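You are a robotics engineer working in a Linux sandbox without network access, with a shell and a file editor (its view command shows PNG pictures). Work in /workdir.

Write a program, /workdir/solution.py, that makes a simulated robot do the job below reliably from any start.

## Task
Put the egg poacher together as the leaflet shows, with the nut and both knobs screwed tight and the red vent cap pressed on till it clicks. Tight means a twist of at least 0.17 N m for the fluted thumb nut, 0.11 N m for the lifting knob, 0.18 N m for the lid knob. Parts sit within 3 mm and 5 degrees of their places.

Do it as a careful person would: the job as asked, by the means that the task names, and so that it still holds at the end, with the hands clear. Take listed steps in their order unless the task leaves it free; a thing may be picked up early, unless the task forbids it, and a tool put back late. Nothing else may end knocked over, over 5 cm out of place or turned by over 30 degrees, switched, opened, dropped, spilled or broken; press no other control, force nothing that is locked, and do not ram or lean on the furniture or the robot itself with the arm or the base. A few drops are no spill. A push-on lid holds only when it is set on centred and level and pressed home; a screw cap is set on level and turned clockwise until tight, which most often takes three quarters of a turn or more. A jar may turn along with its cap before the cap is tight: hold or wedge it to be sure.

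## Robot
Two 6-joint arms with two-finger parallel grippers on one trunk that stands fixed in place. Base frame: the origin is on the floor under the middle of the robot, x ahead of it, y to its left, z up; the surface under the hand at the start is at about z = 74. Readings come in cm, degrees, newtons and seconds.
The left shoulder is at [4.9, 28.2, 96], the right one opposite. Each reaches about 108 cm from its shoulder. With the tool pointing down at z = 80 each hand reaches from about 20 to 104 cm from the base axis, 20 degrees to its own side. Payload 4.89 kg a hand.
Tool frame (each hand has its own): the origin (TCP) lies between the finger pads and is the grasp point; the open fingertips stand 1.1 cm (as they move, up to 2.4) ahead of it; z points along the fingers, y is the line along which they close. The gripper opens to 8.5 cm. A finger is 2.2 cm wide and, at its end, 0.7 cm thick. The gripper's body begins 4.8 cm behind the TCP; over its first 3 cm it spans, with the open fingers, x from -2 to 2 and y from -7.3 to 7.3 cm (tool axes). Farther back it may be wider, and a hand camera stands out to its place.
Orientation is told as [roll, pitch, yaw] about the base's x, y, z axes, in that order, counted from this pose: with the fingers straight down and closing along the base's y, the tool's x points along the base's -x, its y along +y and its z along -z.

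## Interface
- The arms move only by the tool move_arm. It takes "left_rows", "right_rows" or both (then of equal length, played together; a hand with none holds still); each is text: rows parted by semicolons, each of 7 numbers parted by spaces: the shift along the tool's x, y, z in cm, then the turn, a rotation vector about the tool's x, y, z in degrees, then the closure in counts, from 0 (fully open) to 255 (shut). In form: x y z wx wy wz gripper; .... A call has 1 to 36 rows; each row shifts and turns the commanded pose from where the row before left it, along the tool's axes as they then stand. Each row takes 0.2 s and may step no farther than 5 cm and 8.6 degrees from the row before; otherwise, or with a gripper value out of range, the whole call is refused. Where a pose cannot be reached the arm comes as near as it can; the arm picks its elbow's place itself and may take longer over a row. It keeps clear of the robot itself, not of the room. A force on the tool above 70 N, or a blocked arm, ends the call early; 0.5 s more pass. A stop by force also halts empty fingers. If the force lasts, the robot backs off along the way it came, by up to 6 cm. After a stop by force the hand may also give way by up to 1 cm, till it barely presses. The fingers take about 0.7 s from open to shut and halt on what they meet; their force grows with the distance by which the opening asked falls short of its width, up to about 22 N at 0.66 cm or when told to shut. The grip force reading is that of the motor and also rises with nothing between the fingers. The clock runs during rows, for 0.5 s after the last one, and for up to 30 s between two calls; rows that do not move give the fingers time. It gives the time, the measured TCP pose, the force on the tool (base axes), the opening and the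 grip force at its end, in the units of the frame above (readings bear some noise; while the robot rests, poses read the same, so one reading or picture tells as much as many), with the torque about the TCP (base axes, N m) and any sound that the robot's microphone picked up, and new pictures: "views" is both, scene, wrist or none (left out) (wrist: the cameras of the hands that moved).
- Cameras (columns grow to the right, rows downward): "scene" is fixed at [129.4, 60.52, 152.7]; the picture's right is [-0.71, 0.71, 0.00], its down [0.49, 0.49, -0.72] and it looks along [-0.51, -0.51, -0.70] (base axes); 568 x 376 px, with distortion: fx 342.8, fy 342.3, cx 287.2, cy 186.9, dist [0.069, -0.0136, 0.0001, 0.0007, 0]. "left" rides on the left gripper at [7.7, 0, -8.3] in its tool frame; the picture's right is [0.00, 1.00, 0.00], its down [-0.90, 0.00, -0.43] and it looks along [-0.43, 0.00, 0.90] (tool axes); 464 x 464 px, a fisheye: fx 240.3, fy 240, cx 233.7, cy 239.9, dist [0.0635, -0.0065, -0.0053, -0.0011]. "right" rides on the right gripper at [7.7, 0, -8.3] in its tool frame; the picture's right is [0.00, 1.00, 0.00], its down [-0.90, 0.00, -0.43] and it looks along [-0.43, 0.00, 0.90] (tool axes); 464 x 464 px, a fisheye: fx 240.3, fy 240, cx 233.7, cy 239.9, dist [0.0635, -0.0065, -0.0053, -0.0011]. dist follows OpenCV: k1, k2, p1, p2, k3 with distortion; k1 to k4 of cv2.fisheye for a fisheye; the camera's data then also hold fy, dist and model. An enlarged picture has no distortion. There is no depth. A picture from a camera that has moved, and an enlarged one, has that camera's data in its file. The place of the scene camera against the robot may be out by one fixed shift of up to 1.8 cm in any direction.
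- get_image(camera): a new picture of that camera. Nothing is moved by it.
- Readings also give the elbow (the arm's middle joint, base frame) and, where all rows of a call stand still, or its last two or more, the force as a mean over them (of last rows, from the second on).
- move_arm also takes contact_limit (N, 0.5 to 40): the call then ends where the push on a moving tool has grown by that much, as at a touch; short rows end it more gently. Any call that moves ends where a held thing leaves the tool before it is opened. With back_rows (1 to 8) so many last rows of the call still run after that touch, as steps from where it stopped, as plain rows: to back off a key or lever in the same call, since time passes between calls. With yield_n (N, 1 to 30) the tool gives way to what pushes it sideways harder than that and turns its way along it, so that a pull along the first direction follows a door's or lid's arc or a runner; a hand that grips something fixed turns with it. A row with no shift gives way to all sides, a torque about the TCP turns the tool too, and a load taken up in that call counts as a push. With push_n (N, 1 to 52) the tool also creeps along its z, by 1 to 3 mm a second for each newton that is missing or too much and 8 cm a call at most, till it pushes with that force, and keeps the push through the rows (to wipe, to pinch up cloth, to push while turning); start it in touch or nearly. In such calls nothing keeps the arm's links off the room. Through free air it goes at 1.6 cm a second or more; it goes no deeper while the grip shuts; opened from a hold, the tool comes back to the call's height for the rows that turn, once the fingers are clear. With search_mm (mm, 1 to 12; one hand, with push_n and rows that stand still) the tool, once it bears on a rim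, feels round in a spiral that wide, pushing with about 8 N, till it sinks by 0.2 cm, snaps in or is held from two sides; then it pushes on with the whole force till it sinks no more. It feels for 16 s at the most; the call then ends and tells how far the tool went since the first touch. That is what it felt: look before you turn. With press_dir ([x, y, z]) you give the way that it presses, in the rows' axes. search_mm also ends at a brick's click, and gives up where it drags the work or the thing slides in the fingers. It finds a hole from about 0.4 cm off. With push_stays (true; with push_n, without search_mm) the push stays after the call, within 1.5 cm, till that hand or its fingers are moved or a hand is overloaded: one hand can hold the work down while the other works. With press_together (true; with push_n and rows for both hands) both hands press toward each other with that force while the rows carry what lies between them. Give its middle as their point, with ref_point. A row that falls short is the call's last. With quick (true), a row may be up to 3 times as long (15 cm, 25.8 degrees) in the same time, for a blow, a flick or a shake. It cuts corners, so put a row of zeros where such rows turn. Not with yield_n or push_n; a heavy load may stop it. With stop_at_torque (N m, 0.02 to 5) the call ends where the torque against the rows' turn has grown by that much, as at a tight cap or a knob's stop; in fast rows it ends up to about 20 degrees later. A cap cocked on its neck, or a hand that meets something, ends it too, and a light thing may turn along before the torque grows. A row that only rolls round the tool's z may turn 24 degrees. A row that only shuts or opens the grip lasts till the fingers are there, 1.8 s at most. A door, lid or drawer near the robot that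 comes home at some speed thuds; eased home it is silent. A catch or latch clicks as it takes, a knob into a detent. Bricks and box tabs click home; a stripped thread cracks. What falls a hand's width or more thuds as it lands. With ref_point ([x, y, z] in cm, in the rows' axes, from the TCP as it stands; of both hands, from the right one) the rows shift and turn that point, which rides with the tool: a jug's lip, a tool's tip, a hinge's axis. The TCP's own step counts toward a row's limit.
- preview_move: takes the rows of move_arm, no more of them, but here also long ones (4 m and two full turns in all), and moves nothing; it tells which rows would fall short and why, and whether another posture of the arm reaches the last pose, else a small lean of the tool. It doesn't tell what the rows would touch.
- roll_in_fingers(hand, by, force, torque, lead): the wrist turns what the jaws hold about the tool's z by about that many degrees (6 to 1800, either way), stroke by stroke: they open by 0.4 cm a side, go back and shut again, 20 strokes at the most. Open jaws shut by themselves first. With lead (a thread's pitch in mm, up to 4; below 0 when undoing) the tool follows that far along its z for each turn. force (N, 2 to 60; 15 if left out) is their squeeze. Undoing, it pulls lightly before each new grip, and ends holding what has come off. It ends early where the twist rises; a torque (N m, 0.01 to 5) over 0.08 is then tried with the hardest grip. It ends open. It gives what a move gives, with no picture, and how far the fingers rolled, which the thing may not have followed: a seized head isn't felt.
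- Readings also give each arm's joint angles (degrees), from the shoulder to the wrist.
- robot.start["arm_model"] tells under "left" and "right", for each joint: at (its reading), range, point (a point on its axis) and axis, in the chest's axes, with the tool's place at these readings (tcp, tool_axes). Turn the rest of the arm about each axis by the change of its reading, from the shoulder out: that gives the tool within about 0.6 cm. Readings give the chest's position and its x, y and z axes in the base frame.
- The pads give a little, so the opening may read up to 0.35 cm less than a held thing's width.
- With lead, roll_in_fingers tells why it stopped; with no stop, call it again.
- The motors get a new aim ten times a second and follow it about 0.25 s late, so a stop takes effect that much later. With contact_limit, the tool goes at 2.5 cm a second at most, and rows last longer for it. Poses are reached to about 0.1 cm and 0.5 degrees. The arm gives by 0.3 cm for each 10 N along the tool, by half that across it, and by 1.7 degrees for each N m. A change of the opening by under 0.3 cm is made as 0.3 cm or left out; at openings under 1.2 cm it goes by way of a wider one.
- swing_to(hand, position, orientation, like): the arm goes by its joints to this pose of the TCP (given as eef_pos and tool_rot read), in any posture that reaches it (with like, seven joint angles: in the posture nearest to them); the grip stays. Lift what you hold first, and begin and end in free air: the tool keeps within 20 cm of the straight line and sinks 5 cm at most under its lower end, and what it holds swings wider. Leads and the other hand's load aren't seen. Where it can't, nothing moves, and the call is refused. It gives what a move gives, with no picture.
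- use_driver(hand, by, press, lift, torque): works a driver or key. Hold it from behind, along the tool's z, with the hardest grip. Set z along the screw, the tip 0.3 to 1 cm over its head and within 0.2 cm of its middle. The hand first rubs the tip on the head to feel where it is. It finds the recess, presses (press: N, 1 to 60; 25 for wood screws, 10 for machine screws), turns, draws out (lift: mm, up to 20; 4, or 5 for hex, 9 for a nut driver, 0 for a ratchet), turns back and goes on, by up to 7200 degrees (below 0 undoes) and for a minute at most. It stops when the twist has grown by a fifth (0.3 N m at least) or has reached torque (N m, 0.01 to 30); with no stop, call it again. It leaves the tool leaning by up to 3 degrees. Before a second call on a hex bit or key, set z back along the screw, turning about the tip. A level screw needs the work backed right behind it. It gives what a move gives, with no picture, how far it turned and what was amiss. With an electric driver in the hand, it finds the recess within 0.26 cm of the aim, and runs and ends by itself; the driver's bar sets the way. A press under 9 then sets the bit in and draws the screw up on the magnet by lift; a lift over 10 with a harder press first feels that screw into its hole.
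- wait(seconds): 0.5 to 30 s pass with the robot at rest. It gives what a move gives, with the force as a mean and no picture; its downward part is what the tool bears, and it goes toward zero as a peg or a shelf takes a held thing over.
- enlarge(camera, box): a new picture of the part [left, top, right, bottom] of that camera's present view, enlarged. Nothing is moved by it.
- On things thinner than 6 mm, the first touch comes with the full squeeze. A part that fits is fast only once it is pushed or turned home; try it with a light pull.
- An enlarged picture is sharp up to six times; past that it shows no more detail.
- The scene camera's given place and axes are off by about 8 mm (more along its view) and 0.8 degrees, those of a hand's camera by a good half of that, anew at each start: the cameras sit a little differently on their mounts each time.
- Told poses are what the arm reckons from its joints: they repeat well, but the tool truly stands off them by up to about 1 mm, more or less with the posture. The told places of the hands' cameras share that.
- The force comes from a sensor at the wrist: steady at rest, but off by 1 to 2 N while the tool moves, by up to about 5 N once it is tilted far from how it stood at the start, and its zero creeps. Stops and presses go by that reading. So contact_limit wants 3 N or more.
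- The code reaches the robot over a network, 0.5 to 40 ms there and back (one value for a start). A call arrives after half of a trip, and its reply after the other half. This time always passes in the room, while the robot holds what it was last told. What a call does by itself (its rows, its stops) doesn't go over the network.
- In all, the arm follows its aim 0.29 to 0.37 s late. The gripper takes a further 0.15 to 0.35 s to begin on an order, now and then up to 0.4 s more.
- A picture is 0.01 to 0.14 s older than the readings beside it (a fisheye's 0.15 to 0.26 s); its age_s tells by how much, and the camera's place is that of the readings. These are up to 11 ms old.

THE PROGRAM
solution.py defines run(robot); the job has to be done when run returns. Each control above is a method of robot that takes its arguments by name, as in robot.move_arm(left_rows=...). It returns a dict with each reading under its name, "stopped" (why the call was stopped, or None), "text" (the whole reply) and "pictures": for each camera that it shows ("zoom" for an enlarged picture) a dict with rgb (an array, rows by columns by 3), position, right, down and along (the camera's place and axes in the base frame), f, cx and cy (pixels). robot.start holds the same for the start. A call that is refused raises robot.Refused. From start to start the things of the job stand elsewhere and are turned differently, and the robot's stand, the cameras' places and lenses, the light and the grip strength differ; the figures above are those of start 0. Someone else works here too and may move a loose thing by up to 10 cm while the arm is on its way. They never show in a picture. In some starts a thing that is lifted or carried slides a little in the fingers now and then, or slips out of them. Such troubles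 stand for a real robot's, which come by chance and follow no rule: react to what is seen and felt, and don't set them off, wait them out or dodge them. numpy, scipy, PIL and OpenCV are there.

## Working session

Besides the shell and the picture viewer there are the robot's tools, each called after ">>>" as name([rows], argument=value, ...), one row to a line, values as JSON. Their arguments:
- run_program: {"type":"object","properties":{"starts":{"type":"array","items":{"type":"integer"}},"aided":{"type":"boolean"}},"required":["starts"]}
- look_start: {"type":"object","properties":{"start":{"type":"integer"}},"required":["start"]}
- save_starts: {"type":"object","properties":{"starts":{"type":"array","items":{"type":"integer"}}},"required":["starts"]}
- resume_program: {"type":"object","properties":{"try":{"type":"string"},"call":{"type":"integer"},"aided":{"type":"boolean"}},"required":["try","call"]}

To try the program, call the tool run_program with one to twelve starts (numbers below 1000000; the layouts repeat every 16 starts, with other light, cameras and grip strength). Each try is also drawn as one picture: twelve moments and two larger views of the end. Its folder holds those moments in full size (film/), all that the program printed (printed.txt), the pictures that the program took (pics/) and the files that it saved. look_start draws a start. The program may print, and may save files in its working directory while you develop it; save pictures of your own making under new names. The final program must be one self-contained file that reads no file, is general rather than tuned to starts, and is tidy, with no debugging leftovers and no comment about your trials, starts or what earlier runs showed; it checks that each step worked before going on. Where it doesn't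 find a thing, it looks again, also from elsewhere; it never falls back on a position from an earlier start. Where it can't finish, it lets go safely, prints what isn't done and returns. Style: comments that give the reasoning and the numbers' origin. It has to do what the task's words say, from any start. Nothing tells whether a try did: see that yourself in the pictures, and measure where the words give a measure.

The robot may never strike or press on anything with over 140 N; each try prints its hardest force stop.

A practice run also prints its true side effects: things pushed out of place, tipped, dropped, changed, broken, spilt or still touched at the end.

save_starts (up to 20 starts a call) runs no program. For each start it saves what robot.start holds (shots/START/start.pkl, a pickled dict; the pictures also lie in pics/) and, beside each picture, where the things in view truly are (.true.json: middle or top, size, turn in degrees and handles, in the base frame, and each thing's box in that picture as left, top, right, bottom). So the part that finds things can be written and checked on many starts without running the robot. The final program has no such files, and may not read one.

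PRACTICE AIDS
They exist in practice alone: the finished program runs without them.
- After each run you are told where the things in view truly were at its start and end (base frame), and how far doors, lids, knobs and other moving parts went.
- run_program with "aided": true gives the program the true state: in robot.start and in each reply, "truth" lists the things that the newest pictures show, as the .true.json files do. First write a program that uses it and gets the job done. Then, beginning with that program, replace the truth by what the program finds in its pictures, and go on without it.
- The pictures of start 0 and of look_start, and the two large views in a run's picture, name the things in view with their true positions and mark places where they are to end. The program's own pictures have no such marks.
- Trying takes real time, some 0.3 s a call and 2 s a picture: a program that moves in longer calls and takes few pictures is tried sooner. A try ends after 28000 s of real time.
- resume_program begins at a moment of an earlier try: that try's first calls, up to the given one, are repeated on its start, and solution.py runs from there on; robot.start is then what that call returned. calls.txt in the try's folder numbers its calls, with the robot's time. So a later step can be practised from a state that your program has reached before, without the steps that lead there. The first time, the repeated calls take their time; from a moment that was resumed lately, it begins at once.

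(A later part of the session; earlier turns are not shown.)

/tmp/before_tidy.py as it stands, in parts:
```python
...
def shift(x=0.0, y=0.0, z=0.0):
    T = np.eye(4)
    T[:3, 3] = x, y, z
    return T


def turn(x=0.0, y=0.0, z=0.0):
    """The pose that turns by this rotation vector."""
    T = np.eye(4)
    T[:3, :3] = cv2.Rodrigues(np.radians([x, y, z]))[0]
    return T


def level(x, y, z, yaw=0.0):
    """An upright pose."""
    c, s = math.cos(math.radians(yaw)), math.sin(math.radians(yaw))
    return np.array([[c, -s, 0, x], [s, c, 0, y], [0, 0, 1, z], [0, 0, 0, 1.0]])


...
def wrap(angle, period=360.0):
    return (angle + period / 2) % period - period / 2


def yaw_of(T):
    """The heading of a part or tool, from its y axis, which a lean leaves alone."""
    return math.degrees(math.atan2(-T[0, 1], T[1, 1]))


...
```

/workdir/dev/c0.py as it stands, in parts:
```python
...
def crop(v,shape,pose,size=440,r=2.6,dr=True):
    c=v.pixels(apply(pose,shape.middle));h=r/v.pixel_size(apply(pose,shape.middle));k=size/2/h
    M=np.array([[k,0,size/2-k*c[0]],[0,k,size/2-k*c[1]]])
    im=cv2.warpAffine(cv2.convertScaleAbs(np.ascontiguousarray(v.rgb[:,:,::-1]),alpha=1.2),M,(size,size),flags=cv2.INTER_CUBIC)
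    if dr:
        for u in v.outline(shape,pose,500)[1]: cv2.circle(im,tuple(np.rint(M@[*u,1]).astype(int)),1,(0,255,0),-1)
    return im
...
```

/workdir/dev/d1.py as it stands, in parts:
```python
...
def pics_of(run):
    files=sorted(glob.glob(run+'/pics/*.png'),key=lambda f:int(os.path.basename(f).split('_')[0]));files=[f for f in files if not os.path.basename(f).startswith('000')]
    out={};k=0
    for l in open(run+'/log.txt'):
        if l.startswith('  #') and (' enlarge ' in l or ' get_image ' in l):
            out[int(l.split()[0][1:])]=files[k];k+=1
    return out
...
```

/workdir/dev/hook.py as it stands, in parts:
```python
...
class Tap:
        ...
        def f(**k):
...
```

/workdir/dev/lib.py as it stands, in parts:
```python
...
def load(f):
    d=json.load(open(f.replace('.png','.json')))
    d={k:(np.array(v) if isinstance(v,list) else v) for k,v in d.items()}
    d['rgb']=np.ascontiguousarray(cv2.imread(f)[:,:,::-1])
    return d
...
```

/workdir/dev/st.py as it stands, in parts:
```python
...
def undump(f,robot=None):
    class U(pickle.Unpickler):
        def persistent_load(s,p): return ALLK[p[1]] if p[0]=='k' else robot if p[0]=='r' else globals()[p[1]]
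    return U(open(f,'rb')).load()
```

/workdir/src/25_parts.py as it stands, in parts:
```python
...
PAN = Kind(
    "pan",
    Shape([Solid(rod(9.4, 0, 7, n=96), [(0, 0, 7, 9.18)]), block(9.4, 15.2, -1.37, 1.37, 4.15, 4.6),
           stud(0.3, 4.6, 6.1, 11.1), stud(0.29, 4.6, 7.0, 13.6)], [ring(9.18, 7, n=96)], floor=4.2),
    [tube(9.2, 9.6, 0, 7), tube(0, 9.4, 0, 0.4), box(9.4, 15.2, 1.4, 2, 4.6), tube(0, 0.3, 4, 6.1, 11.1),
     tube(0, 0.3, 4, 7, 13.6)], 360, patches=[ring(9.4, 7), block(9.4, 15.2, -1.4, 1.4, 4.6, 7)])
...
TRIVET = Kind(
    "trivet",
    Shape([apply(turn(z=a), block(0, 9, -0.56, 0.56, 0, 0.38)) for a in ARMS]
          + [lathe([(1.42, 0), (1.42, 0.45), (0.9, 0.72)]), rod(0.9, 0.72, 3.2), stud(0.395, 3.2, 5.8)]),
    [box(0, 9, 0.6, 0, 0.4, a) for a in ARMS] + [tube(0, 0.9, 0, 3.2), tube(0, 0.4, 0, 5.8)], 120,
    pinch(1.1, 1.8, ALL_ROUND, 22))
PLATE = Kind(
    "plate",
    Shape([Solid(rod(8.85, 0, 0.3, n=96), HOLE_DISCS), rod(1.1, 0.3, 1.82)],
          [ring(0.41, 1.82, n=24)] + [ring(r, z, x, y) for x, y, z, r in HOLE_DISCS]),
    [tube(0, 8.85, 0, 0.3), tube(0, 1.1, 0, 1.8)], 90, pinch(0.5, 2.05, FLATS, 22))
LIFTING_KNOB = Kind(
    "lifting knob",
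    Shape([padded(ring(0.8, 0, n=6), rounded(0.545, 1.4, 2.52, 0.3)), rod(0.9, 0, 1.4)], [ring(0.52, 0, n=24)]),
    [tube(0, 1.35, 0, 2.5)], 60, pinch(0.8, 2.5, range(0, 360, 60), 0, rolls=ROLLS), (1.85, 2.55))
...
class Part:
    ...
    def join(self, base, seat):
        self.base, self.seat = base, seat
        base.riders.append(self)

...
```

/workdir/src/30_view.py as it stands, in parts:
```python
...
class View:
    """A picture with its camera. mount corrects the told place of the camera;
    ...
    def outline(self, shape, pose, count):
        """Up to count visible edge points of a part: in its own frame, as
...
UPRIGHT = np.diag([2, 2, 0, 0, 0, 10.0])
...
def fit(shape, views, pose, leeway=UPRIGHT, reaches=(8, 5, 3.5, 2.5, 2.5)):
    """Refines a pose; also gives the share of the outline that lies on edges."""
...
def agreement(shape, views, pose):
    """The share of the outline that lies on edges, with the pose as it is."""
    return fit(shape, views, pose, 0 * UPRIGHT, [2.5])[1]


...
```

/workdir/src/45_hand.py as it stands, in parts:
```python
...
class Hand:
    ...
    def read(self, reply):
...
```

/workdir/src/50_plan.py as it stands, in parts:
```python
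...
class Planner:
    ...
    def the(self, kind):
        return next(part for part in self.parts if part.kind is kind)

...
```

```bash
cd /workdir; for f in runs/0{27,28,38,43,44}_start*/log.txt; do echo -n "$(basename $(dirname $f)|sed s/_start/:/) $(grep "^INSPECT lifting knob" $f | sed -e 's/.*-> //' -e 's/(array.*]), \(-\?[0-9]*\).*/\1/' -e 's/ (.*//' | tr '\n' ' ')| $(grep "^INSPECT lid knob" $f | sed -e 's/.*-> //' -e 's/(array.*]), \(-\?[0-9]*\).*/\1/' -e 's/ (.*//' | tr '\n' ' ') ;  " | sed 's/None/-/g'; done | fold -w 200; echo; ls runs/044_start99/film runs/044_start99/pics | head -30; cat src/35_find.py
```

```text
027:37 15 - - | 2 -  ;  027:50 -6 - | 3 -  ;  027:51 -7 - | -  ;  027:52 -1 - | -  ;  027:53 -4 - | 3 -  ;  027:55 -0 - | -9 -  ;  027:56 -3 - | 22 -  ;  027:57 - | -0 -  ;  028:58 -7 - | -0 -  ;  028
:60 -5 - - -0 - | 0 -  ;  028:61 -4 - | -  ;  028:62 -1 - | -  ;  028:63 0 - | -  ;  028:64 -3 - | -  ;  028:65 -4 - | 0 -  ;  028:66 |  ;  028:67 -2 - |  ;  028:68 - - | 3 -  ;  028:69 -3 - | -  ;  0
28:70 -8 - - | 1 -  ;  038:71 - | -  ;  038:72 - | 18 -  ;  038:73 |  ;  038:74 30 - |  ;  038:75 - 0 - - - | 17 0 -  ;  038:76 -7 - | -  ;  038:77 - | -1 -  ;  038:78 0 - | 3 -  ;  038:79 -3 - | -  ;
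  038:80 - - | 0 -  ;  038:81 -4 - | -2 -  ;  038:82 -3 - | -  ;  043:83 -4 - | -  ;  043:84 - -2 - | 3 0 -  ;  043:85 -4 - | -3 -  ;  043:86 - 1 - - - | -  ;  043:87 -2 - | -19 -  ;  043:88 -0 - | 3 
-  ;  043:89 |  ;  043:90 17 - | -  ;  043:91 |  ;  043:92 43 - | -  ;  043:93 - - - | -  ;  043:94 -2 - | -2 -  ;  044:100 - | -0 -  ;  044:101 21 - - | -  ;  044:102 2 - | 19 -  ;  044:103 -4 - -0 -
 | 31 -  ;  044:86 -3 - - | -0 -  ;  044:89 - | -  ;  044:91 -9 - | 11 -  ;  044:95 -10 - | 3 -  ;  044:96 -1 - - | 4 -  ;  044:97 -4 - | 5 -  ;  044:98 4 - - - - - - | 14 -  ;  044:99 -36 - | -0 -  ;
  
runs/044_start99/film:
00_0s.png
01_36s.png
02_93s.png
03_139s.png
04_222s.png
05_311s.png
06_482s.png
07_667s.png
08_837s.png
09_988s.png
10_1220s.png
11_1379s.png

runs/044_start99/pics:
000_left.json
000_left.png
000_right.json
000_right.png
000_scene.json
000_scene.png
004_left.json
004_left.png
005_zoom.json
005_zoom.png
006_zoom.json
006_zoom.png
007_zoom.json
007_zoom.png
008_zoom.json
# ----------------------------------------------------------------------------
# Finding parts: first by colour and size from above, then by their edges
# ----------------------------------------------------------------------------

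# Redness and yellowness against those of the wooden table, as View.tones measures them.
HUES = {"table": (0, 0), "grey": (-0.31, -0.12), "yellow": (-0.12, 0.37), "blue": (-0.74, -0.45), "red": (0.82, -0.09)}
HUE_OF = {CUP: "yellow", LIFTING_KNOB: "blue", CAP: "red"}
CELL = 0.3               # cm; the side of a square of the map from above
GRAIN = 0.15             # the wood is up to this much lighter or darker than its mean, as a logarithm
WIDEST_LOOK = 48         # degrees from straight down; farther out the parts' sides hide their tops

Sighting = namedtuple("Sighting", "score kind pose")


def about_middle(kind, angle):
    """The turn of a part on the spot: about its axis, or the handle's middle."""
    x = kind.shape.middle[0] if kind is HANDLE else 0
    return level(x, 0, 0, angle) @ shift(-x)


@lru_cache(maxsize=None)
def stencils(kind):
    """A part's widest level from above: its height, and for each turn that
    matters the turn, the cells that the part covers and a band around them."""
    top = kind.shape.solids[0].corners[:, 2].max()
    solids = [s for s in kind.shape.solids if abs(s.corners[:, 2].max() - top) < 0.1]
    half = math.ceil((kind.shape.radius + 2) / CELL)
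    angles = {HANDLE: range(0, 180, 6), TRIVET: range(0, 120, 6), PLATE: range(0, 90, 10)}.get(kind, [0])
    result = []
    for angle in angles:
        pose = shift(-kind.shape.middle[0] * (kind is HANDLE)) @ about_middle(kind, angle)
        cover = np.zeros((2 * half + 1,) * 2, np.uint8)
        for solid in solids:
            corners = np.rint(apply(pose, solid.corners)[:, :2] / CELL * 0.97).astype(np.int32) + half
            cv2.fillConvexPoly(cover, cv2.convexHull(corners), 1)
        for x, y, _, radius in HOLE_DISCS * (kind is PLATE):
            middle = np.rint(apply(pose, (x, y, 0))[:2] / CELL).astype(int) + half
            cv2.circle(cover, middle, round(radius / CELL), 0, -1)
        away = cv2.distanceTransform(1 - cover, cv2.DIST_L2, 3) * CELL
        band = (away > 0.5) & (away < 1.4)
        result.append((pose, (cover / cover.sum()).astype(np.float32), (band / band.sum()).astype(np.float32)))
    return top, result


class HueMap:
    """A picture's colours, sorted into the known hues and redrawn from above.
    What the known parts cover is left out."""

    def __init__(self, view, table, known=()):
        self.view, self.table = view, table
        self.free = np.ones(view.rgb.shape[:2], np.float32)
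        for solid, pose in view.blinds + [(solid, part.pose) for part in known for solid in part.kind.shape.solids]:
            corners = view.pixels(apply(pose, solid.corners))
            if view.inside(corners).any():
                outline = cv2.convexHull(corners.astype(np.int32))
                cv2.fillConvexPoly(self.free, outline, 0)
                cv2.polylines(self.free, [outline], True, 0, 5 if known else 1)
        reach = (view.pose[2, 3] - table) * math.tan(math.radians(WIDEST_LOOK))
        self.xs, self.ys = (np.arange(c - reach, c + reach, CELL) for c in view.pose[:2, 3])
        tones, inside, free = self.redrawn(0)
        # The table is the reddest of the large things in view.
        colours = tones[inside & free, 1:]
        self.wood = np.median(colours[colours[:, 0] > np.percentile(colours[:, 0], 35)], 0)

    def redrawn(self, height):
        """For each cell of the level at this height: its tones, whether it is in the picture, and whether free."""
        x, y = np.meshgrid(self.xs, self.ys)
        uv = self.view.pixels(np.stack([x, y, np.full(x.shape, self.table + height)], -1))
        return sample(self.view.tones, uv), self.view.inside(uv), sample(self.free, uv) > 0.9

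    def patches(self, kind, height, fallen):
        """The cells that may show this part, and those that may lie around it."""
        tones, inside, free = self.redrawn(height)
        nearest = np.argmin([np.linalg.norm(tones[..., 1:] - self.wood - hue, axis=2) for hue in HUES.values()], 0)
        own, table = ((nearest == list(HUES).index(name)) & inside & free
                      for name in (HUE_OF.get(kind, "grey"), "table"))
        if not fallen:
            return own, table
        if kind in HUE_OF:
            return own, ~own
        if not kind.girth:
            return own, table | inside & ~free
        # Chrome mirrors the wood, and the table's gloss is grey too. But a small
        # part stands out from what is around it by more than the grain does.
        brightness = (40 * tones[..., 0]).astype(np.uint8)
        odd = np.clip(cv2.absdiff(brightness, cv2.medianBlur(brightness, 25)) / 40 / GRAIN - 1, 0, 1) * free
        return odd * inside, (1 - odd) * inside

    def sightings(self, kind, count, fallen=False):
        """The likeliest places of a part: its own hue with table all round it.
        A fallen one may also lie beside other parts or, if it is coloured, on them."""
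        height, turns = stencils(kind)
        own, around = np.float32(self.patches(kind, height, fallen))
        scores = np.array([cv2.filter2D(own, -1, cover, borderType=cv2.BORDER_CONSTANT)
                           * cv2.filter2D(around, -1, band, borderType=cv2.BORDER_CONSTANT)
                           for _, cover, band in turns])
        best, found = scores.max(0), []
        for _ in range(count):
            row, col = np.unravel_index(best.argmax(), best.shape)
            pose = shift(self.xs[col], self.ys[row], self.table) @ turns[scores[:, row, col].argmax()][0]
            found.append(Sighting(float(best[row, col]), kind, pose))
            cv2.circle(best, (int(col), int(row)), round(max(1.5 * kind.shape.radius, 3) / CELL), 0, -1)
        return found


def locate(kind, views, pose, span, sweep=0.0, leeway=UPRIGHT):
    """Fits a part that lies within span cm and sweep degrees of pose."""
    shape, leeway = kind.shape, leeway if kind.period or tilt_of(pose) > 45 else leeway[:, :-1]
    grain = max(span / 14, shape.radius / 45)
    # Long or three-armed things meet no edge until their turn is nearly right.
    turns = np.arange(-12, 13, 3) if sweep and kind in (HANDLE, TRIVET, PLATE, HANDLED_PAN, FILLED_PLATE) else [0]
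    found = search(shape, views, [pose @ about_middle(kind, a) for a in turns], span, grain)
    # Where little of the part shows, the search may be misled by what stands around it.
    searched, kept = fit(shape, views, found, leeway), fit(shape, views, pose, leeway)
    pose, share = searched if searched[1] > kept[1] + 0.03 else kept
    if grain > 0.15:         # so coarse a search may have laid one edge of a rim on the other
        finer = fit(shape, views, search(shape, views, [pose], 0.45, 0.05), leeway, (3, 2.5))
        pose, share = finer if finer[1] > share else (pose, share)
    if not (sweep > 12 and kind.period):
        return pose, share
    if kind is HANDLE:      # only its holes tell its two ends apart
        turned = [pose @ about_middle(kind, 180)] * (sweep >= 180)
    else:
        half = min(sweep, kind.period / 2)
        sectors = np.array_split(np.linspace(-half, half, math.ceil(half) + 1), math.ceil(half / 20))
        fine = shape.radius / 70
        turned = [search(kind.marks, views, [pose @ turn(z=a) for a in sector], fine, fine, 80) for sector in sectors]
    fits = [(pose, share)] + [fit(shape, views, p, leeway) for p in turned]
    return max(fits, key=lambda result: result[1] + agreement(kind.marks, views, result[0]))


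def identify(kind, view, pose):
    """Fits a sighting in a picture whose camera may be uncalibrated."""
    pose = search(kind.shape, [view], near_and_far(view, pose), 1.5, max(0.1, kind.shape.radius / 45), 80)
    return locate(kind, [view], pose, 0.8, 180, ANY_HEIGHT)


def attitudes(kind):
    """The turns about its middle in which a part may land. A wide one falls flat or onto something,
    the handle also on its side; a small one may lie any way up, and its spin hardly shows."""
    tilts = range(0, 181, 30) if kind.girth else (0, 15, 30, 45)
    spins = [0] if kind.girth or kind is LID else range(0, min(kind.period, 180), 6)
    turns = [kind.shape.about_middle(z=spin) @ kind.shape.about_middle(x=90) for spin in spins if kind is HANDLE]
    for tilt, spin in itertools.product(tilts, spins):
        for way in np.linspace(0, 2 * np.pi, max(1, round(16 * math.sin(math.radians(tilt)))), endpoint=False):
            tipped = kind.shape.about_middle(tilt * math.cos(way), tilt * math.sin(way))
            turns.append(tipped @ kind.shape.about_middle(z=spin))
    return turns


def coarse_grain(kind):
    return float(np.clip(kind.shape.radius / 8, 0.15, 0.5))


def guesses(kind, views, middle, span, floor):
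    """The attitudes and places near middle that best match the pictures; upright and the handle's
    side are always among them. floor is the level on which the part rests, or None if not known."""
    poses = [shift(*middle - kind.shape.middle) @ attitude for attitude in attitudes(kind)]
    if floor is not None:
        poses = [kind.shape.resting(pose, floor) for pose in poses]
    found = ranked(kind.whole, views, poses, span, coarse_grain(kind), 80)
    steady = [next(pose for pose in found if abs(tilt_of(pose) - tilt) < 1) for tilt in [0] + [90] * (kind is HANDLE)]
    return found[:6 if kind.girth else 3] + steady


def settled(kind, views, poses, floor):
    """Fits of a wide part that lies flat on a known floor, from those of poses that do. Held
    to the level, it can't tilt away to meet the wrong edges."""
    flat = [pose for pose in poses if abs(wrap(tilt_of(pose), 90)) < 1 and floor is not None and not kind.girth]
    return [locate(kind, views, kind.shape.resting(pose, floor), 1.0, 180, on_the_level(pose)) for pose in flat]


def climb(kind, views, pose, far=0.0):
    """Fits a part in any attitude: finds its distance from the first camera to within
    far cm, and then follows the edges uphill in ever smaller steps of height and turn."""
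    shape, grain = kind.whole, coarse_grain(kind)
    poses = near_and_far(views[0], pose, np.arange(-far, far + 0.1, 2 * grain))
    pose = search(shape, views, poses, 2 * grain, grain, 80)
    for step in np.maximum(grain * np.array([1, 1, 0.7, 0.7, 0.5, 0.3, 0.2]), 0.06):
        turns = np.vstack([np.eye(3), -np.eye(3)]) * math.degrees(1.5 * step / shape.radius)
        poses = [raised(pose, z) for z in (0, step, -step)] + [pose @ shape.about_middle(*t) for t in turns]
        pose = search(shape, views, poses, 2 * step, step, 80)
    return fit(shape, views, pose, ANY_POSE)


def find_leaflet(views, table):
    """The leaflet stands between the arms and faces away from the robot."""
    poses = [level(x, y, table, yaw) for x in range(30, 85, 12) for y in range(-24, 37, 12) for yaw in (-6, 0, 6)]
    pose = search(LEAFLET.shape, views, poses, 9, 1.0, 60)
    return search(LEAFLET.shape, views, [pose @ turn(z=a) for a in range(-6, 7)], 2, 0.4)
```

```bash
cd /workdir; cat dev/c0.py dev/d1.py; sed -n 40,200p dev/hook.py; cat dev/st.py; cat src/30_view.py
```

```text
exec(open('/workdir/dev/lib.py').read())
exec(open('/workdir/dev/st.py').read())
import time
def pp(T): return f"({T[0,3]:.2f} {T[1,3]:.2f} {T[2,3]:.2f} y{yaw_of(T):.1f} t{tilt_of(T):.1f})"
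def crop(v,shape,pose,size=440,r=2.6,dr=True):
    c=v.pixels(apply(pose,shape.middle));h=r/v.pixel_size(apply(pose,shape.middle));k=size/2/h
    M=np.array([[k,0,size/2-k*c[0]],[0,k,size/2-k*c[1]]])
    im=cv2.warpAffine(cv2.convertScaleAbs(np.ascontiguousarray(v.rgb[:,:,::-1]),alpha=1.2),M,(size,size),flags=cv2.INTER_CUBIC)
    if dr:
        for u in v.outline(shape,pose,500)[1]: cv2.circle(im,tuple(np.rint(M@[*u,1]).astype(int)),1,(0,255,0),-1)
    return im
def wides(name=None):
    for f in sorted(glob.glob('/workdir/runs/*/wide_*.pkl'),key=lambda f:(f.split('/')[-2],int(f.split('_')[-1][:-4]))):
        W,view,part,last,tr=undump(f)
        if name in (None,part.kind.name) and tr and tr[0][0][2]>70: yield f[14:],W,view,part,last,tr
exec(open('/workdir/dev/c0.py').read())
import re
def pics_of(run):
    files=sorted(glob.glob(run+'/pics/*.png'),key=lambda f:int(os.path.basename(f).split('_')[0]));files=[f for f in files if not os.path.basename(f).startswith('000')]
    out={};k=0
    for l in open(run+'/log.txt'):
        if l.startswith('  #') and (' enlarge ' in l or ' get_image ' in l):
            out[int(l.split()[0][1:])]=files[k];k+=1
    return out
if __name__=='__main__':
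    run='/workdir/runs/026_start37';F=pics_of(run)
    W=undump(run+'/state_517.pkl');h=W.hands[0];pan=W.the(PAN)
    print(pp(pan.pose))
    BOWL=Shape([PAN.shape.solids[0]],[ring(9.18,7,n=96)],floor=4.7)
    ims=[]
    for n in (510,511,519,520):
        v=View(load(F[n]),h.mount);print(n,F[n],v.lens['f'],1/v.pixel_size(pan.middle))
        for shape in (HANDLED_PAN.shape,BOWL):
          for dx in (-.3,0,.3,.6):
            p,s=fit(shape,[v],shift(dx)@pan.pose);print('  ',dx,pp(p),round(s,2))
        ims.append(crop(v,HANDLED_PAN.shape,pan.pose,600,20))
    cv2.imwrite('/workdir/pics/m.png',np.vstack([np.hstack(ims[:2]),np.hstack(ims[2:])]))
        for u in view.outline(shape, pose, 300)[1]: im[int(round(u[1])), int(round(u[0]))] = col
    cv2.putText(im, tag, (3, 14), 0, 0.5, (0, 255, 255), 1)
    cv2.imwrite(f'ov_{TAP.n:03d}_{tag.split()[0]}.jpg', im)
import pickle
ALLK=[*COUNTS,LEAFLET,HANDLED_PAN,UNSEEN,FILLED_PLATE]
class _P(pickle.Pickler):
    def persistent_id(s,o):
        if isinstance(o,Kind): return ('k',ALLK.index(o))
        if type(o).__name__=='Tap': return ('r',0)
        if isinstance(o,type) and globals().get(o.__name__) is o and o.__module__==Kind.__module__: return ('c',o.__name__)
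def dump(o,f): _P(open(f,'wb')).dump(o)
def undump(f,robot=None):
    class U(pickle.Unpickler):
        def persistent_load(s,p): return ALLK[p[1]] if p[0]=='k' else robot if p[0]=='r' else globals()[p[1]]
    return U(open(f,'rb')).load()
# ----------------------------------------------------------------------------
# Pictures, and fitting a shape's edges to them
# ----------------------------------------------------------------------------

def sample(image, uv):
    """The image's values at these pixels; uv is rows x columns x 2."""
    return cv2.remap(image, uv.astype(np.float32), None, cv2.INTER_LINEAR, borderMode=cv2.BORDER_REPLICATE)


# An edge counts fully from this step in tone over two pixels; grain stays under half of it.
EDGE = 0.12


def edge_field(tones, blur):
    """Each pixel's edge as a vector at twice the angle of its normal, so that
    it does not matter which side is the brighter. It is 1 long on the crest
    of any clear edge, however strong, and falls off beside it."""
    tones = cv2.GaussianBlur(tones, (0, 0), blur)
    du, dv = (cv2.Sobel(tones, -1, k, 1 - k, scale=blur / 8) for k in (1, 0))
    field = cv2.merge([(du * du - dv * dv).sum(2), 2 * (du * dv).sum(2)])
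    power = np.hypot(field[..., 0], field[..., 1]) + 1e-9
    crest = cv2.dilate(power, np.ones((2 * math.ceil(1.5 * blur) + 1,) * 2, np.uint8))
    return field * (np.tanh(crest * (2 / EDGE) ** 2) / np.sqrt(power * crest))[..., None]


def doubled(normals):
    u, v = normals.T
    return np.c_[u * u - v * v, 2 * u * v]


class View:
    """A picture with its camera. mount corrects the told place of the camera;
    blinds are (solid, pose) pairs that stand in front of it."""

    def __init__(self, picture, mount=np.eye(4), blinds=()):
        self.lens = {k: v for k, v in picture.items() if k != "rgb"}
        self.rgb = picture["rgb"]
        self.told = shift(*picture["position"])
        u, _, vt = np.linalg.svd(np.c_[picture["right"], picture["down"], picture["along"]])
        self.told[:3, :3] = u @ vt
        self.pose = self.told @ mount
        self.blinds = list(blinds)

    def pixels(self, points, pose=None):
        x, y, z = np.moveaxis(apply(inv(self.pose if pose is None else pose), points), -1, 0)
        lens = self.lens
        k = lens.get("dist")
        if lens.get("model") == "fisheye":
            r = np.hypot(x, y) + 1e-9
            angle = np.minimum(np.arctan2(r, z), 1.4)
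            scale = angle * np.polyval([*k[::-1], 1], angle ** 2) / r
            a, b = x * scale, y * scale
        else:
            a, b = x / np.maximum(z, 1e-3), y / np.maximum(z, 1e-3)
            if k is not None:
                r2 = np.minimum(a * a + b * b, 2.0)
                scale = np.polyval([k[4], k[1], k[0], 1], r2)
                a, b = (a * scale + 2 * k[2] * a * b + k[3] * (r2 + 2 * a * a),
                        b * scale + 2 * k[3] * a * b + k[2] * (r2 + 2 * b * b))
        return np.stack([lens["cx"] + lens["f"] * a, lens["cy"] + lens.get("fy", lens["f"]) * b], -1)

    def inside(self, uv, border=4):
        h, w = self.rgb.shape[:2]
        ok = (uv.min(-1) > border) & (uv[..., 0] < w - 1 - border) & (uv[..., 1] < h - 1 - border)
        if self.lens.get("model") == "fisheye":      # its corners are black
            ok &= np.hypot(uv[..., 0] - self.lens["cx"], uv[..., 1] - self.lens["cy"]) < 0.55 * w
        return ok

    def unhidden(self, points):
        seen = np.ones(len(points), bool)
        for solid, pose in self.blinds:
            back = inv(pose)
            seen[seen] = ~solid.hides(apply(back, points[seen]), apply(back, self.pose[:3, 3]), 0.12)
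        return seen

    def pixel_size(self, point):
        return np.linalg.norm(point - self.pose[:3, 3]) / self.lens["f"]

    @cached_property
    def tones(self):
        """Brightness, redness and yellowness as logarithms, so that neither
        exposure nor colour cast changes an edge's strength. The two colours
        count more, because wood grain and shadows are mostly brightness."""
        r, g, b = cv2.split(np.log(cv2.GaussianBlur(self.rgb.astype(np.float32), (0, 0), 0.7) + 25))
        return cv2.merge([(r + g + b) / 3, 1.5 * (r - g), 1.0 * (g - b)])

    def outline(self, shape, pose, count):
        """Up to count visible edge points of a part: in its own frame, as
        pixels, and the normals there."""
        eye = apply(inv(pose), self.pose[:3, 3])
        size = self.pixel_size(apply(pose, shape.middle))
        points, along = shape.edge_points(eye, min(2 * size, shape.radius / 12))
        shown = (points[:, 2] > shape.floor) | (tilt_of(pose) > 45)
        keep = np.nonzero(shown & self.inside(self.pixels(apply(pose, points))))[0]
        keep = keep[::len(keep) // (3 * count) + 1]
        keep = keep[shape.unhidden(points[keep], eye)]
        keep = keep[self.unhidden(apply(pose, points[keep]))]
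        keep = keep[::len(keep) // count + 1]
        points, along = points[keep], along[keep]
        uv = self.pixels(apply(pose, points))
        way = self.pixels(apply(pose, points + 0.01 * along)) - uv
        length = np.linalg.norm(way, axis=1)
        seen = length > 0.003 / size      # not seen end-on
        return points[seen], uv[seen], way[seen, ::-1] * [1, -1] / length[seen, None]

    def edges_near(self, uv, normals, reach):
        """Per point: how far along its normal the best edge lies, and its strength."""
        steps = np.arange(-reach - 1.5, reach + 1.6, 0.5)
        line = uv[:, None] + steps[None, :, None] * normals[:, None]
        beside = normals[:, None, ::-1] * [1, -1]
        tones = sum(sample(self.tones, line + k * beside) for k in (-2, -1, 0, 1, 2)) / 5
        step = np.linalg.norm(tones[:, 4:] - tones[:, :-4], axis=2)
        mid, before, after = step[:, 1:-1], step[:, :-2], step[:, 2:]
        at = steps[3:-3]
        merit = np.sqrt(mid) * np.exp(-0.5 * (at / (0.7 * reach)) ** 2) * ((mid >= before) & (mid > after))
        i, k = np.arange(len(uv)), merit.argmax(1)
        a, b, c = before[i, k], mid[i, k], after[i, k]
        offset = at[k] + 0.25 * np.clip((a - c) / np.minimum(a - 2 * b + c, -1e-6), -1, 1)
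        return offset, b * (merit[i, k] > 0)


# The ways in which a pose may stray when a part is fitted: each column is a
# shift and turn in the part's frame, one sigma long. The last is about its axis.
UPRIGHT = np.diag([2, 2, 0, 0, 0, 10.0])
ANY_HEIGHT = np.diag([2, 2, 1, 0, 0, 10.0])
ANY_POSE = np.diag([0.5, 0.5, 0.5, 2.5, 2.5, 5])
# Until the nut holds it, the handle droops by 3 degrees over the bracket's end.
DROOPING = np.c_[[0, 0, 0.2, 0, 3, 0], UPRIGHT]


def on_the_level(pose):
    """UPRIGHT for a part in any attitude: it slides and turns on the level plane."""
    return np.kron(np.eye(2), pose[:3, :3].T) @ UPRIGHT


def ranked(shape, views, poses, span, grain, count=160, plane=np.eye(2, 3)):
    """Slides each pose by up to span cm over a plane, in steps of grain, to
    where its outline best meets the pictures' edges. The best come first."""
    axis = np.arange(-math.ceil(span / grain), math.ceil(span / grain) + 1) * grain
    moves = np.array([(a, b) for a in axis for b in axis if math.hypot(a, b) <= span + grain / 2]) @ plane
    scores = np.zeros((len(poses), len(moves)))
    for view in views:
        field = edge_field(view.tones, max(1.0, 0.7 * grain / view.pixel_size(apply(poses[0], shape.middle))))
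        for k, pose in enumerate(poses):
            points, _, normals = view.outline(shape, pose, count)
            if len(points):
                moved = view.pixels(apply(pose, points)[None] + moves[:, None])
                met = np.maximum((sample(field, moved) * doubled(normals)).sum(2), 0) - 0.1
                scores[k] += (met * view.inside(moved)).sum(1) / max(len(points), count / 2)
    return [shift(*moves[scores[k].argmax()]) @ poses[k] for k in np.argsort(-scores.max(1), kind="stable")]


def search(shape, views, poses, span, grain, count=160):
    return ranked(shape, views, poses, span, grain, count)[0]


def edge_terms(shape, view, pose, reach, count=500):
    """One picture's share in a fit: how far each edge lies from the outline
    (pixels), its weight, and how that changes with the part's and with the
    camera's pose."""
    points, uv, normals = view.outline(shape, pose, count)
    if len(points) < 8:
        return np.zeros(0), np.zeros(0), np.zeros((0, 6)), np.zeros((0, 6))
    offset, strength = view.edges_near(uv, normals, reach)
    placed, probes = apply(pose, points), [nudge(d) for d in np.eye(6) * 0.01]
    by_part = [((view.pixels(apply(pose @ d, points)) - uv) * normals).sum(1) / 0.01 for d in probes]
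    by_camera = [((view.pixels(placed, view.pose @ d) - uv) * normals).sum(1) / 0.01 for d in probes]
    return offset, np.clip(2 * strength / EDGE - 0.6, 0, 1), np.array(by_part).T, np.array(by_camera).T


def robust_step(offset, weight, slopes, reach, strayed):
    """A Gauss-Newton step, in sigmas, that ignores stray edges and keeps near the prior."""
    step = np.zeros(len(strayed))
    for share in (0.8, 0.5, 0.3, 0.25, 0.25):
        # Neighbouring points share their errors, so each counts as 1.5 px uncertain.
        w = weight / (1 + ((offset - slopes @ step) / (share * reach)) ** 2) ** 2 / 1.5 ** 2
        step = np.linalg.solve(slopes.T @ (slopes * w[:, None]) + np.eye(len(step)), slopes.T @ (w * offset) - strayed)
    return step


def fit(shape, views, pose, leeway=UPRIGHT, reaches=(8, 5, 3.5, 2.5, 2.5)):
    """Refines a pose; also gives the share of the outline that lies on edges."""
    first, strayed = pose, np.zeros(leeway.shape[1])
    for reach in reaches:
        offset, weight, slopes, _ = map(np.concatenate, zip(*(edge_terms(shape, v, pose, reach) for v in views)))
        if len(offset) < 20:
            return first, 0.0
        # The shape's own errors do not average out: a picture is worth some 40 points.
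        step = robust_step(offset, weight * min(1, 40 * len(views) / len(offset)), slopes @ leeway, reach, strayed)
        pose, strayed = pose @ nudge(leeway @ step), strayed + step
    return pose, float(np.mean(weight * (abs(offset - slopes @ leeway @ step) < 1.3)))


def agreement(shape, views, pose):
    """The share of the outline that lies on edges, with the pose as it is."""
    return fit(shape, views, pose, 0 * UPRIGHT, [2.5])[1]


def evidence(shape, views, pose):
    """The length of outline that lies on edges, less the length that doesn't, and
    their share: of two poses that both fit, this prefers the one that explains more.
    The bore counts threefold, since it alone tells a part's foot from its top."""
    met, weights = [np.zeros(1)], [np.ones(1)]
    for view in views:
        # Views from different postures disagree by up to a millimetre.
        points, uv, normals = view.outline(shape, fit(shape, [view], pose, np.eye(6, 3) * 0.1, (5, 3))[0], 9999)
        if len(points):
            offset, strength = view.edges_near(uv, normals, 2.5)
            met.append(np.clip(2 * strength / EDGE - 0.6, 0, 1) * (abs(offset) < 1.5))
            weights.append(1 + 2 * (np.hypot(points[:, 0], points[:, 1]) < 0.6))
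    met, weights = np.concatenate(met), np.concatenate(weights)
    return float(weights @ (2 * met - 1)), float(met.mean())


def near_and_far(view, pose, distances=(0, -0.8, 0.8, -1.6, 1.6, -2.4, 2.4)):
    """The pose moved along the line of sight; if not told, by as much as a
    camera may be out along its view before it is calibrated."""
    way = pose[:3, 3] - view.pose[:3, 3]
    return [shift(*(way * far / np.linalg.norm(way))) @ pose for far in distances]


def fit_mount(shape, views, pose):
    """Finds the camera's error on its mount from several views of one part
    that stood still. Gives the mount, the part's pose and the share on edges."""
    # The stated errors of a hand camera, which are larger along its view.
    sigma = np.r_[ANY_HEIGHT.diagonal(), 0.5, 0.5, 1.5, 0.6, 0.6, 0.6]
    # Each view is first fitted alone, since the error moves it by many pixels.
    own = [fit(shape, [v], search(shape, [v], near_and_far(v, pose), 2.0, 0.1), ANY_POSE) for v in views]
    seen = [inv(v.pose) @ p for v, (p, _) in zip(views, own)]
    mount, strayed = np.eye(4), np.zeros(12)
    for _ in range(4):
        rows = []
        for view, local in zip(views, seen):
            trial = copy.copy(view)
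            trial.pose = view.told @ mount
            points, uv, normals = view.outline(shape, view.pose @ local, 200)
            now = trial.pixels(apply(pose, points))
            moved = [trial.pixels(apply(pose @ nudge(d), points)) for d in np.eye(6) * 0.01]
            moved += [trial.pixels(apply(pose, points), trial.pose @ nudge(d)) for d in np.eye(6) * 0.01]
            slopes = np.array([((m - now) * normals).sum(1) / 0.01 for m in moved]).T
            rows.append((((uv - now) * normals).sum(1), slopes))
        offset, slopes = map(np.concatenate, zip(*rows))
        step = robust_step(offset, np.ones(len(offset)), slopes * sigma, 200, strayed)
        pose, mount, strayed = pose @ nudge((step * sigma)[:6]), mount @ nudge((step * sigma)[6:]), strayed + step
    for reach in (7, 5, 4, 3):
        for view in views:
            view.pose = view.told @ mount
        offset, weight, a, b = map(np.concatenate, zip(*(edge_terms(shape, v, pose, reach) for v in views)))
        step = robust_step(offset, weight, np.c_[a, b] * sigma, reach, strayed)
        pose, mount, strayed = pose @ nudge((step * sigma)[:6]), mount @ nudge((step * sigma)[6:]), strayed + step
    for view in views:
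        view.pose = view.told @ mount
    return mount, pose, float(np.mean(weight * (abs(offset) < 1.5)))
```

```bash
cd /workdir; sed -n '/TIGHT True/,$p' runs/044_start99/log.txt | sed -n '/STEP 4/,/STEP 5/p' | sed -n '/TIGHT True/,$p' | cut -c1-170
```

```text
TIGHT True (6s)
  #335 t637.1 move_arm1  l p[73.82 -4.96 82.85] r[0.2 -0.5 -78.8] F[0.2 -0.9 6.7] T[-0.02 -0.07 0.12] op2.56 
  #336 t639.8 move_arm5  l p[73.82 -4.96 82.86] r[0.2 -0.5 -78.9] F[0.1 -0.1 -0.1] T[-0.01 0.01 0.01] op4.12 
  #337 t642.1 move_arm8  l p[73.68 -4.94 87.42] r[0.2 -0.5 -78.9] F[0.2 -0.5 -0.1] T[0.07 0.02 0.02] op4.12 
  #338 t645.4 move_arm13  l p[70.09 -2.38 96.29] r[0.3 0.4 -35.1] F[0.5 -0.2 -0.2] T[0.02 0.05 0.0] op8.53 
  #339 t645.4 enlarge {'camera': 'left', 'box': [141, 136, 329, 324]}  
  #340 t645.4 enlarge {'camera': 'left', 'box': [296, 77, 444, 225]}  
see see_seated pan (73.75 -5.09 73.92 y90.2 t0.0) moved [-0.07 0.13 0.00 0.00 0.00 -0.47] share 0.77
    ev (73.75 -5.09 73.92 y90.2 t0.0) 1173 0.86
  #341 t645.4 enlarge {'camera': 'left', 'box': [152, 140, 314, 302]}  
see see_seated plate (73.80 -5.12 77.57 y126.3 t0.0) moved [-0.03 -0.10 0.00 0.00 0.00 35.88] share 0.84
    ev (73.80 -5.12 77.57 y126.3 t0.0) 1120 0.88
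  #342 t645.4 enlarge {'camera': 'left', 'box': [195, 203, 273, 281]}  
see see_seated lifting knob (73.79 -5.11 79.42 y103.3 t0.0) moved [0.01 0.00 0.00 0.00 0.00 -22.95] share 0.93
    ev (73.79 -5.11 79.42 y103.3 t0.0) 234 0.93
INSPECT lifting knob [0.01 0.00 0.00 0.00 0.00 -22.95] -> (array([-0.04792282,  0.02488458]), -36.06906603545055) (6s)
ADJUST
  #343 t648.9 move_arm9  l p[73.85 -5.2 87.67] r[-0.1 0.0 -16.5] F[-0.2 -0.5 -0.1] T[0.06 -0.04 0.01] op4.07 
  #344 t650.2 move_arm3  l p[73.74 -5.1 86.61] r[-0.1 0.0 -16.6] F[0.2 -0.6 -0.3] T[0.07 0.0 0.02] op4.07 
  #345 t652.5 move_arm8 {'contact_limit': 6.0} l p[73.77 -5.11 82.61] r[-0.1 0.0 -16.6] F[0.2 0.1 0.2] T[-0.02 0.01 0.02] op4.07 
  #346 t654.8 move_arm5  l p[73.77 -5.11 82.61] r[-0.1 0.0 -16.6] F[0.2 0.6 -0.1] T[-0.06 -0.02 0.02] op2.56 
  #347 t656.0 move_arm3  l p[73.74 -5.1 82.78] r[-0.1 0.0 -16.6] F[0.1 0.4 -3.8] T[-0.07 0.01 0.03] op2.56 
  #348 t658.5 move_arm9  l p[73.75 -5.02 82.86] r[-0.2 -0.2 -52.7] F[0.7 -0.3 -3.7] T[0.05 0.08 0.01] op2.56 
  #349 t660.0 move_arm4 {'contact_limit': 6.0} l p[73.78 -5.05 82.64] r[-0.2 -0.2 -52.7] F[0.4 -0.7 -3.5] T[0.11 0.04 0.01] op2.56 
  #350 t662.1 move_arm5  l p[73.76 -5.03 82.73] r[-0.2 -0.2 -52.7] F[-0.3 -0.1 0.5] T[0.01 -0.05 0.01] op4.12 
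  #351 t664.2 move_arm7  l p[73.71 -5.01 87.83] r[-0.2 -0.2 -52.7] F[-0.1 -0.1 -0.4] T[0.01 -0.03 0.0] op4.12 
  #352 t666.7 move_arm9  l p[69.99 -2.39 96.18] r[-0.1 -0.3 -34.8] F[-0.2 0.1 -0.3] T[-0.01 -0.03 0.0] op8.53 
  #353 t666.7 enlarge {'camera': 'left', 'box': [141, 135, 329, 323]}  
  #354 t666.7 enlarge {'camera': 'left', 'box': [297, 77, 447, 227]}  
see see_seated pan (73.76 -5.07 73.92 y90.2 t0.0) moved [0.02 -0.01 0.00 0.00 0.00 -0.01] share 0.75
    ev (73.76 -5.07 73.92 y90.2 t0.0) 1163 0.85
  #355 t666.7 enlarge {'camera': 'left', 'box': [154, 140, 316, 302]}  
see see_seated plate (73.83 -5.16 77.57 y90.0 t0.0) moved [-0.09 -0.08 0.00 0.00 0.00 -0.21] share 0.93
    ev (73.83 -5.16 77.57 y90.0 t0.0) 1303 0.94
  #356 t666.7 enlarge {'camera': 'left', 'box': [196, 203, 274, 281]}  
see see_seated lifting knob (73.77 -5.14 79.42 y66.5 t0.0) moved [-0.02 0.06 0.00 0.00 0.00 -0.49] share 0.91
    ev (73.77 -5.14 79.42 y66.5 t0.0) 221 0.91
INSPECT lifting knob [0.01 0.07 0.00 0.00 0.00 -23.44] -> None (5s)
STEP 5 cup call 356 t 666.7
```

```bash
cd /workdir; cat > dev/q1.py <<'E'
__name__='x';exec(open('/workdir/dev/d1.py').read())
ims=[]
for run in sorted(glob.glob('/workdir/runs/0[234][34678]_start*')):
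    if run[14:17] not in ('027','028','038','043','044') or not os.path.exists(run+'/log.txt'): continue
    L=open(run+'/log.txt').read().split('\n')
    a=[i for i,l in enumerate(L) if l.startswith('STEP 4')];b=[i for i,l in enumerate(L) if l.startswith('STEP 5')]
    if not a or not b: continue
    F=pics_of(run);st=sorted(glob.glob(run+'/state_*.pkl'),key=lambda f:int(f.split('_')[-1][:-4]))
    try: W=undump(st[-1])
    except Exception as e: print(run,e);continue
    for i in range(a[-1],b[0]):
        if L[i].startswith('see see_seated plate'):
            n=int(L[i-1].split()[0][1:]);h=W.hands['right' in L[i-1]]
            x,y,z,yw=map(float,re.match(r'.*?\((\S+) (\S+) (\S+) y(\S+)',L[i]).groups());P=level(x,y,z,yw)
            v=View(load(F[n]),h.mount);v.blinds=[(s,P) for s in PLATE.shape.solids]+[(s,P@shift(z=1.85)) for s in LIFTING_KNOB.shape.solids]+[(s,W.the(PAN).pose) for s in PAN.shape.solids[:1]]
            poses=[P@turn(z=q)@shift(z=-3.25) for q in (0,90,180,270)]
            r=[fit(TRIVET.shape,[v],p,0.3*UPRIGHT) for p in poses]
            print(run[14:],n,f'{wrap(yw-yaw_of(W.the(PAN).pose),90):4.0f}',' '.join(f'{s:.2f}' for p,s in r),'|',' '.join(f'{agreement(TRIVET.shape,[v],p):.2f}' for p in poses),len(v.outline(TRIVET.shape,poses[0],500)[0]),flush=True)
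            if run[-2:] in ('99','92') and len(ims)<4: ims.append(crop(v,TRIVET.shape,r[int(np.argmax([s for p,s in r]))][0],450,10))
cv2.imwrite('/workdir/pics/m.png',np.hstack(ims))
E
timeout 550 python3 dev/q1.py
```

```text
027_start37 371  -15 0.87 0.10 0.08 0.18 | 0.93 0.01 0.04 0.05 148
027_start37 385   -0 0.88 0.14 0.06 0.18 | 0.88 0.08 0.05 0.10 189
027_start50 471    6 0.87 0.21 0.11 0.15 | 0.89 0.11 0.09 0.07 148
027_start50 485    0 0.93 0.20 0.14 0.17 | 0.92 0.16 0.07 0.12 168
027_start51 300    8 0.94 0.17 0.14 0.18 | 0.92 0.12 0.10 0.15 201
027_start51 314   -0 0.92 0.16 0.09 0.19 | 0.90 0.12 0.08 0.14 193
027_start52 381    1 0.95 0.13 0.10 0.20 | 0.95 0.12 0.07 0.17 190
027_start52 395    1 0.89 0.18 0.08 0.21 | 0.89 0.13 0.08 0.22 192
027_start53 412    4 0.95 0.13 0.08 0.23 | 0.97 0.12 0.08 0.19 194
027_start53 426   -0 0.95 0.14 0.10 0.17 | 0.95 0.11 0.08 0.18 190
027_start55 402    1 0.98 0.13 0.11 0.16 | 0.98 0.15 0.07 0.15 169
027_start55 416    1 0.93 0.17 0.11 0.19 | 0.93 0.15 0.08 0.15 177
027_start56 599    3 0.94 0.15 0.17 0.19 | 0.62 0.12 0.12 0.17 179
027_start56 613   -0 0.90 0.14 0.13 0.15 | 0.63 0.16 0.10 0.13 180
027_start57 445    1 0.93 0.16 0.14 0.22 | 0.94 0.12 0.10 0.17 175
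028_start58 447    7 0.87 0.18 0.13 0.20 | 0.78 0.12 0.12 0.19 184
028_start58 461   -0 0.89 0.13 0.12 0.17 | 0.83 0.12 0.11 0.19 182
028_start60 382    6 0.82 0.14 0.09 0.23 | 0.80 0.11 0.08 0.24 197
028_start60 396    0 0.92 0.13 0.10 0.20 | 0.95 0.11 0.09 0.19 192
028_start61 1241    5 0.84 0.08 0.12 0.16 | 0.90 0.08 0.07 0.08 201
028_start61 1255   -0 0.84 0.13 0.10 0.17 | 0.89 0.13 0.08 0.11 191
028_start62 294    1 0.93 0.12 0.12 0.22 | 0.93 0.09 0.10 0.12 206
028_start62 308   -0 0.90 0.14 0.13 0.27 | 0.90 0.08 0.11 0.11 203
028_start63 323   -0 0.94 0.10 0.10 0.14 | 0.93 0.11 0.06 0.16 195
028_start63 337   -0 0.93 0.18 0.12 0.20 | 0.94 0.16 0.08 0.24 190
028_start64 487    4 0.88 0.26 0.16 0.15 | 0.87 0.20 0.08 0.15 164
028_start64 501   -0 0.85 0.28 0.15 0.15 | 0.79 0.24 0.13 0.18 178
028_start65 371    4 0.92 0.18 0.08 0.19 | 0.94 0.15 0.08 0.15 190
028_start65 385    0 0.95 0.17 0.08 0.23 | 0.98 0.16 0.08 0.23 197
028_start67 297    3 0.91 0.15 0.09 0.17 | 0.94 0.12 0.08 0.17 195
028_start67 311    1 0.90 0.15 0.10 0.21 | 0.90 0.14 0.09 0.17 195
028_start68 699    1 0.96 0.17 0.12 0.18 | 0.97 0.16 0.05 0.15 181
028_start69 1189    3 0.92 0.17 0.10 0.17 | 0.76 0.13 0.09 0.14 182
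028_start69 1203   -0 0.89 0.19 0.13 0.24 | 0.78 0.16 0.08 0.20 193
028_start70 320    9 0.92 0.13 0.12 0.21 | 0.76 0.06 0.07 0.09 209
028_start70 334   -0 0.94 0.12 0.05 0.15 | 0.78 0.08 0.07 0.10 200
038_start71 439   -2 0.95 0.15 0.10 0.21 | 0.52 0.14 0.03 0.12 158
/workdir/runs/038_start72 list index out of range
038_start74 407  -31 0.90 0.07 0.13 0.10 | 0.75 0.00 0.03 0.07 258
038_start74 421   -1 0.88 0.19 0.16 0.09 | 0.60 0.10 0.11 0.09 200
/workdir/runs/038_start75 list index out of range
038_start76 384    7 0.94 0.18 0.10 0.23 | 0.95 0.13 0.10 0.21 209
038_start76 398   -0 0.95 0.19 0.09 0.26 | 0.96 0.18 0.08 0.23 195
038_start77 311    0 0.89 0.17 0.11 0.19 | 0.70 0.16 0.07 0.13 182
/workdir/runs/038_start78 list index out of range
038_start79 531    3 0.91 0.18 0.08 0.21 | 0.93 0.15 0.08 0.16 194
038_start79 545    0 0.93 0.20 0.12 0.22 | 0.95 0.18 0.09 0.20 194
038_start80 453    3 0.75 0.11 0.11 0.15 | 0.59 0.11 0.10 0.14 208
/workdir/runs/038_start81 list index out of range
038_start82 308    3 0.86 0.18 0.12 0.12 | 0.63 0.11 0.05 0.12 168
038_start82 322   -0 0.87 0.18 0.10 0.12 | 0.66 0.13 0.04 0.12 179
043_start83 410    5 0.92 0.17 0.12 0.23 | 0.93 0.11 0.11 0.19 199
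043_start83 424    0 0.92 0.17 0.11 0.23 | 0.91 0.12 0.08 0.20 192
043_start84 342    2 0.94 0.17 0.13 0.21 | 0.97 0.16 0.08 0.20 191
043_start85 425    5 0.95 0.14 0.07 0.14 | 0.72 0.11 0.05 0.14 186
043_start85 439    0 0.97 0.16 0.11 0.14 | 0.72 0.14 0.07 0.14 183
043_start86 326   -1 0.90 0.12 0.09 0.24 | 0.84 0.12 0.09 0.12 200
043_start87 441    3 0.94 0.17 0.10 0.16 | 0.97 0.11 0.09 0.15 180
043_start87 455   -0 0.95 0.17 0.12 0.17 | 0.95 0.15 0.07 0.10 173
043_start88 317    0 0.92 0.13 0.15 0.16 | 0.76 0.13 0.08 0.14 184
043_start88 331    0 0.83 0.12 0.11 0.16 | 0.86 0.11 0.09 0.12 182
043_start90 533  -17 0.99 0.18 0.12 0.18 | 0.91 0.08 0.06 0.16 134
043_start90 547   -0 0.90 0.19 0.11 0.25 | 0.89 0.13 0.11 0.23 191
043_start92 341  -43 0.12 0.06 0.15 0.94 | 0.04 0.04 0.07 0.95 253
043_start92 355   -0 0.18 0.12 0.22 0.94 | 0.13 0.09 0.21 0.94 315
043_start93 347    1 0.82 0.13 0.11 0.18 | 0.65 0.11 0.07 0.18 195
/workdir/runs/043_start94 list index out of range
044_start100 511   -2 0.88 0.15 0.12 0.20 | 0.85 0.13 0.08 0.11 180
044_start101 460  -21 0.92 0.09 0.09 0.15 | 0.94 0.05 0.05 0.09 112
044_start101 474   -0 0.93 0.14 0.13 0.21 | 0.89 0.10 0.08 0.23 189
044_start102 421   -3 0.90 0.14 0.08 0.24 | 0.94 0.11 0.09 0.11 201
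044_start102 435    0 0.88 0.17 0.12 0.20 | 0.91 0.15 0.12 0.12 205
044_start103 462    5 0.91 0.13 0.12 0.19 | 0.84 0.10 0.06 0.10 180
044_start103 476   -0 0.88 0.14 0.11 0.16 | 0.86 0.10 0.06 0.14 175
044_start86 409    3 0.94 0.15 0.13 0.21 | 0.78 0.13 0.15 0.17 198
044_start86 423    0 0.95 0.19 0.11 0.25 | 0.74 0.11 0.10 0.22 205
044_start89 418    2 0.90 0.16 0.11 0.20 | 0.96 0.14 0.07 0.18 185
044_start91 322   11 0.86 0.12 0.12 0.11 | 0.68 0.10 0.08 0.11 192
044_start91 336    1 0.91 0.09 0.11 0.10 | 0.64 0.10 0.09 0.09 197
044_start95 377   10 0.92 0.15 0.13 0.18 | 0.93 0.16 0.10 0.18 195
044_start95 391    0 0.92 0.15 0.13 0.24 | 0.90 0.11 0.09 0.23 195
044_start96 448    1 0.82 0.12 0.10 0.18 | 0.56 0.11 0.07 0.15 199
044_start96 462    0 0.82 0.12 0.08 0.16 | 0.56 0.11 0.09 0.13 186
044_start97 385    4 0.93 0.11 0.05 0.16 | 0.91 0.10 0.06 0.17 193
044_start97 399   -0 0.88 0.12 0.10 0.20 | 0.89 0.09 0.07 0.20 194
044_start98 346   -5 0.92 0.20 0.10 0.12 | 0.56 0.11 0.05 0.11 192
044_start98 360   -0 0.91 0.16 0.10 0.14 | 0.54 0.13 0.04 0.10 176
044_start99 341   36 0.17 0.07 0.14 0.93 | 0.05 0.04 0.06 0.69 221
044_start99 355   -0 0.15 0.10 0.10 0.93 | 0.05 0.10 0.08 0.48 193
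```

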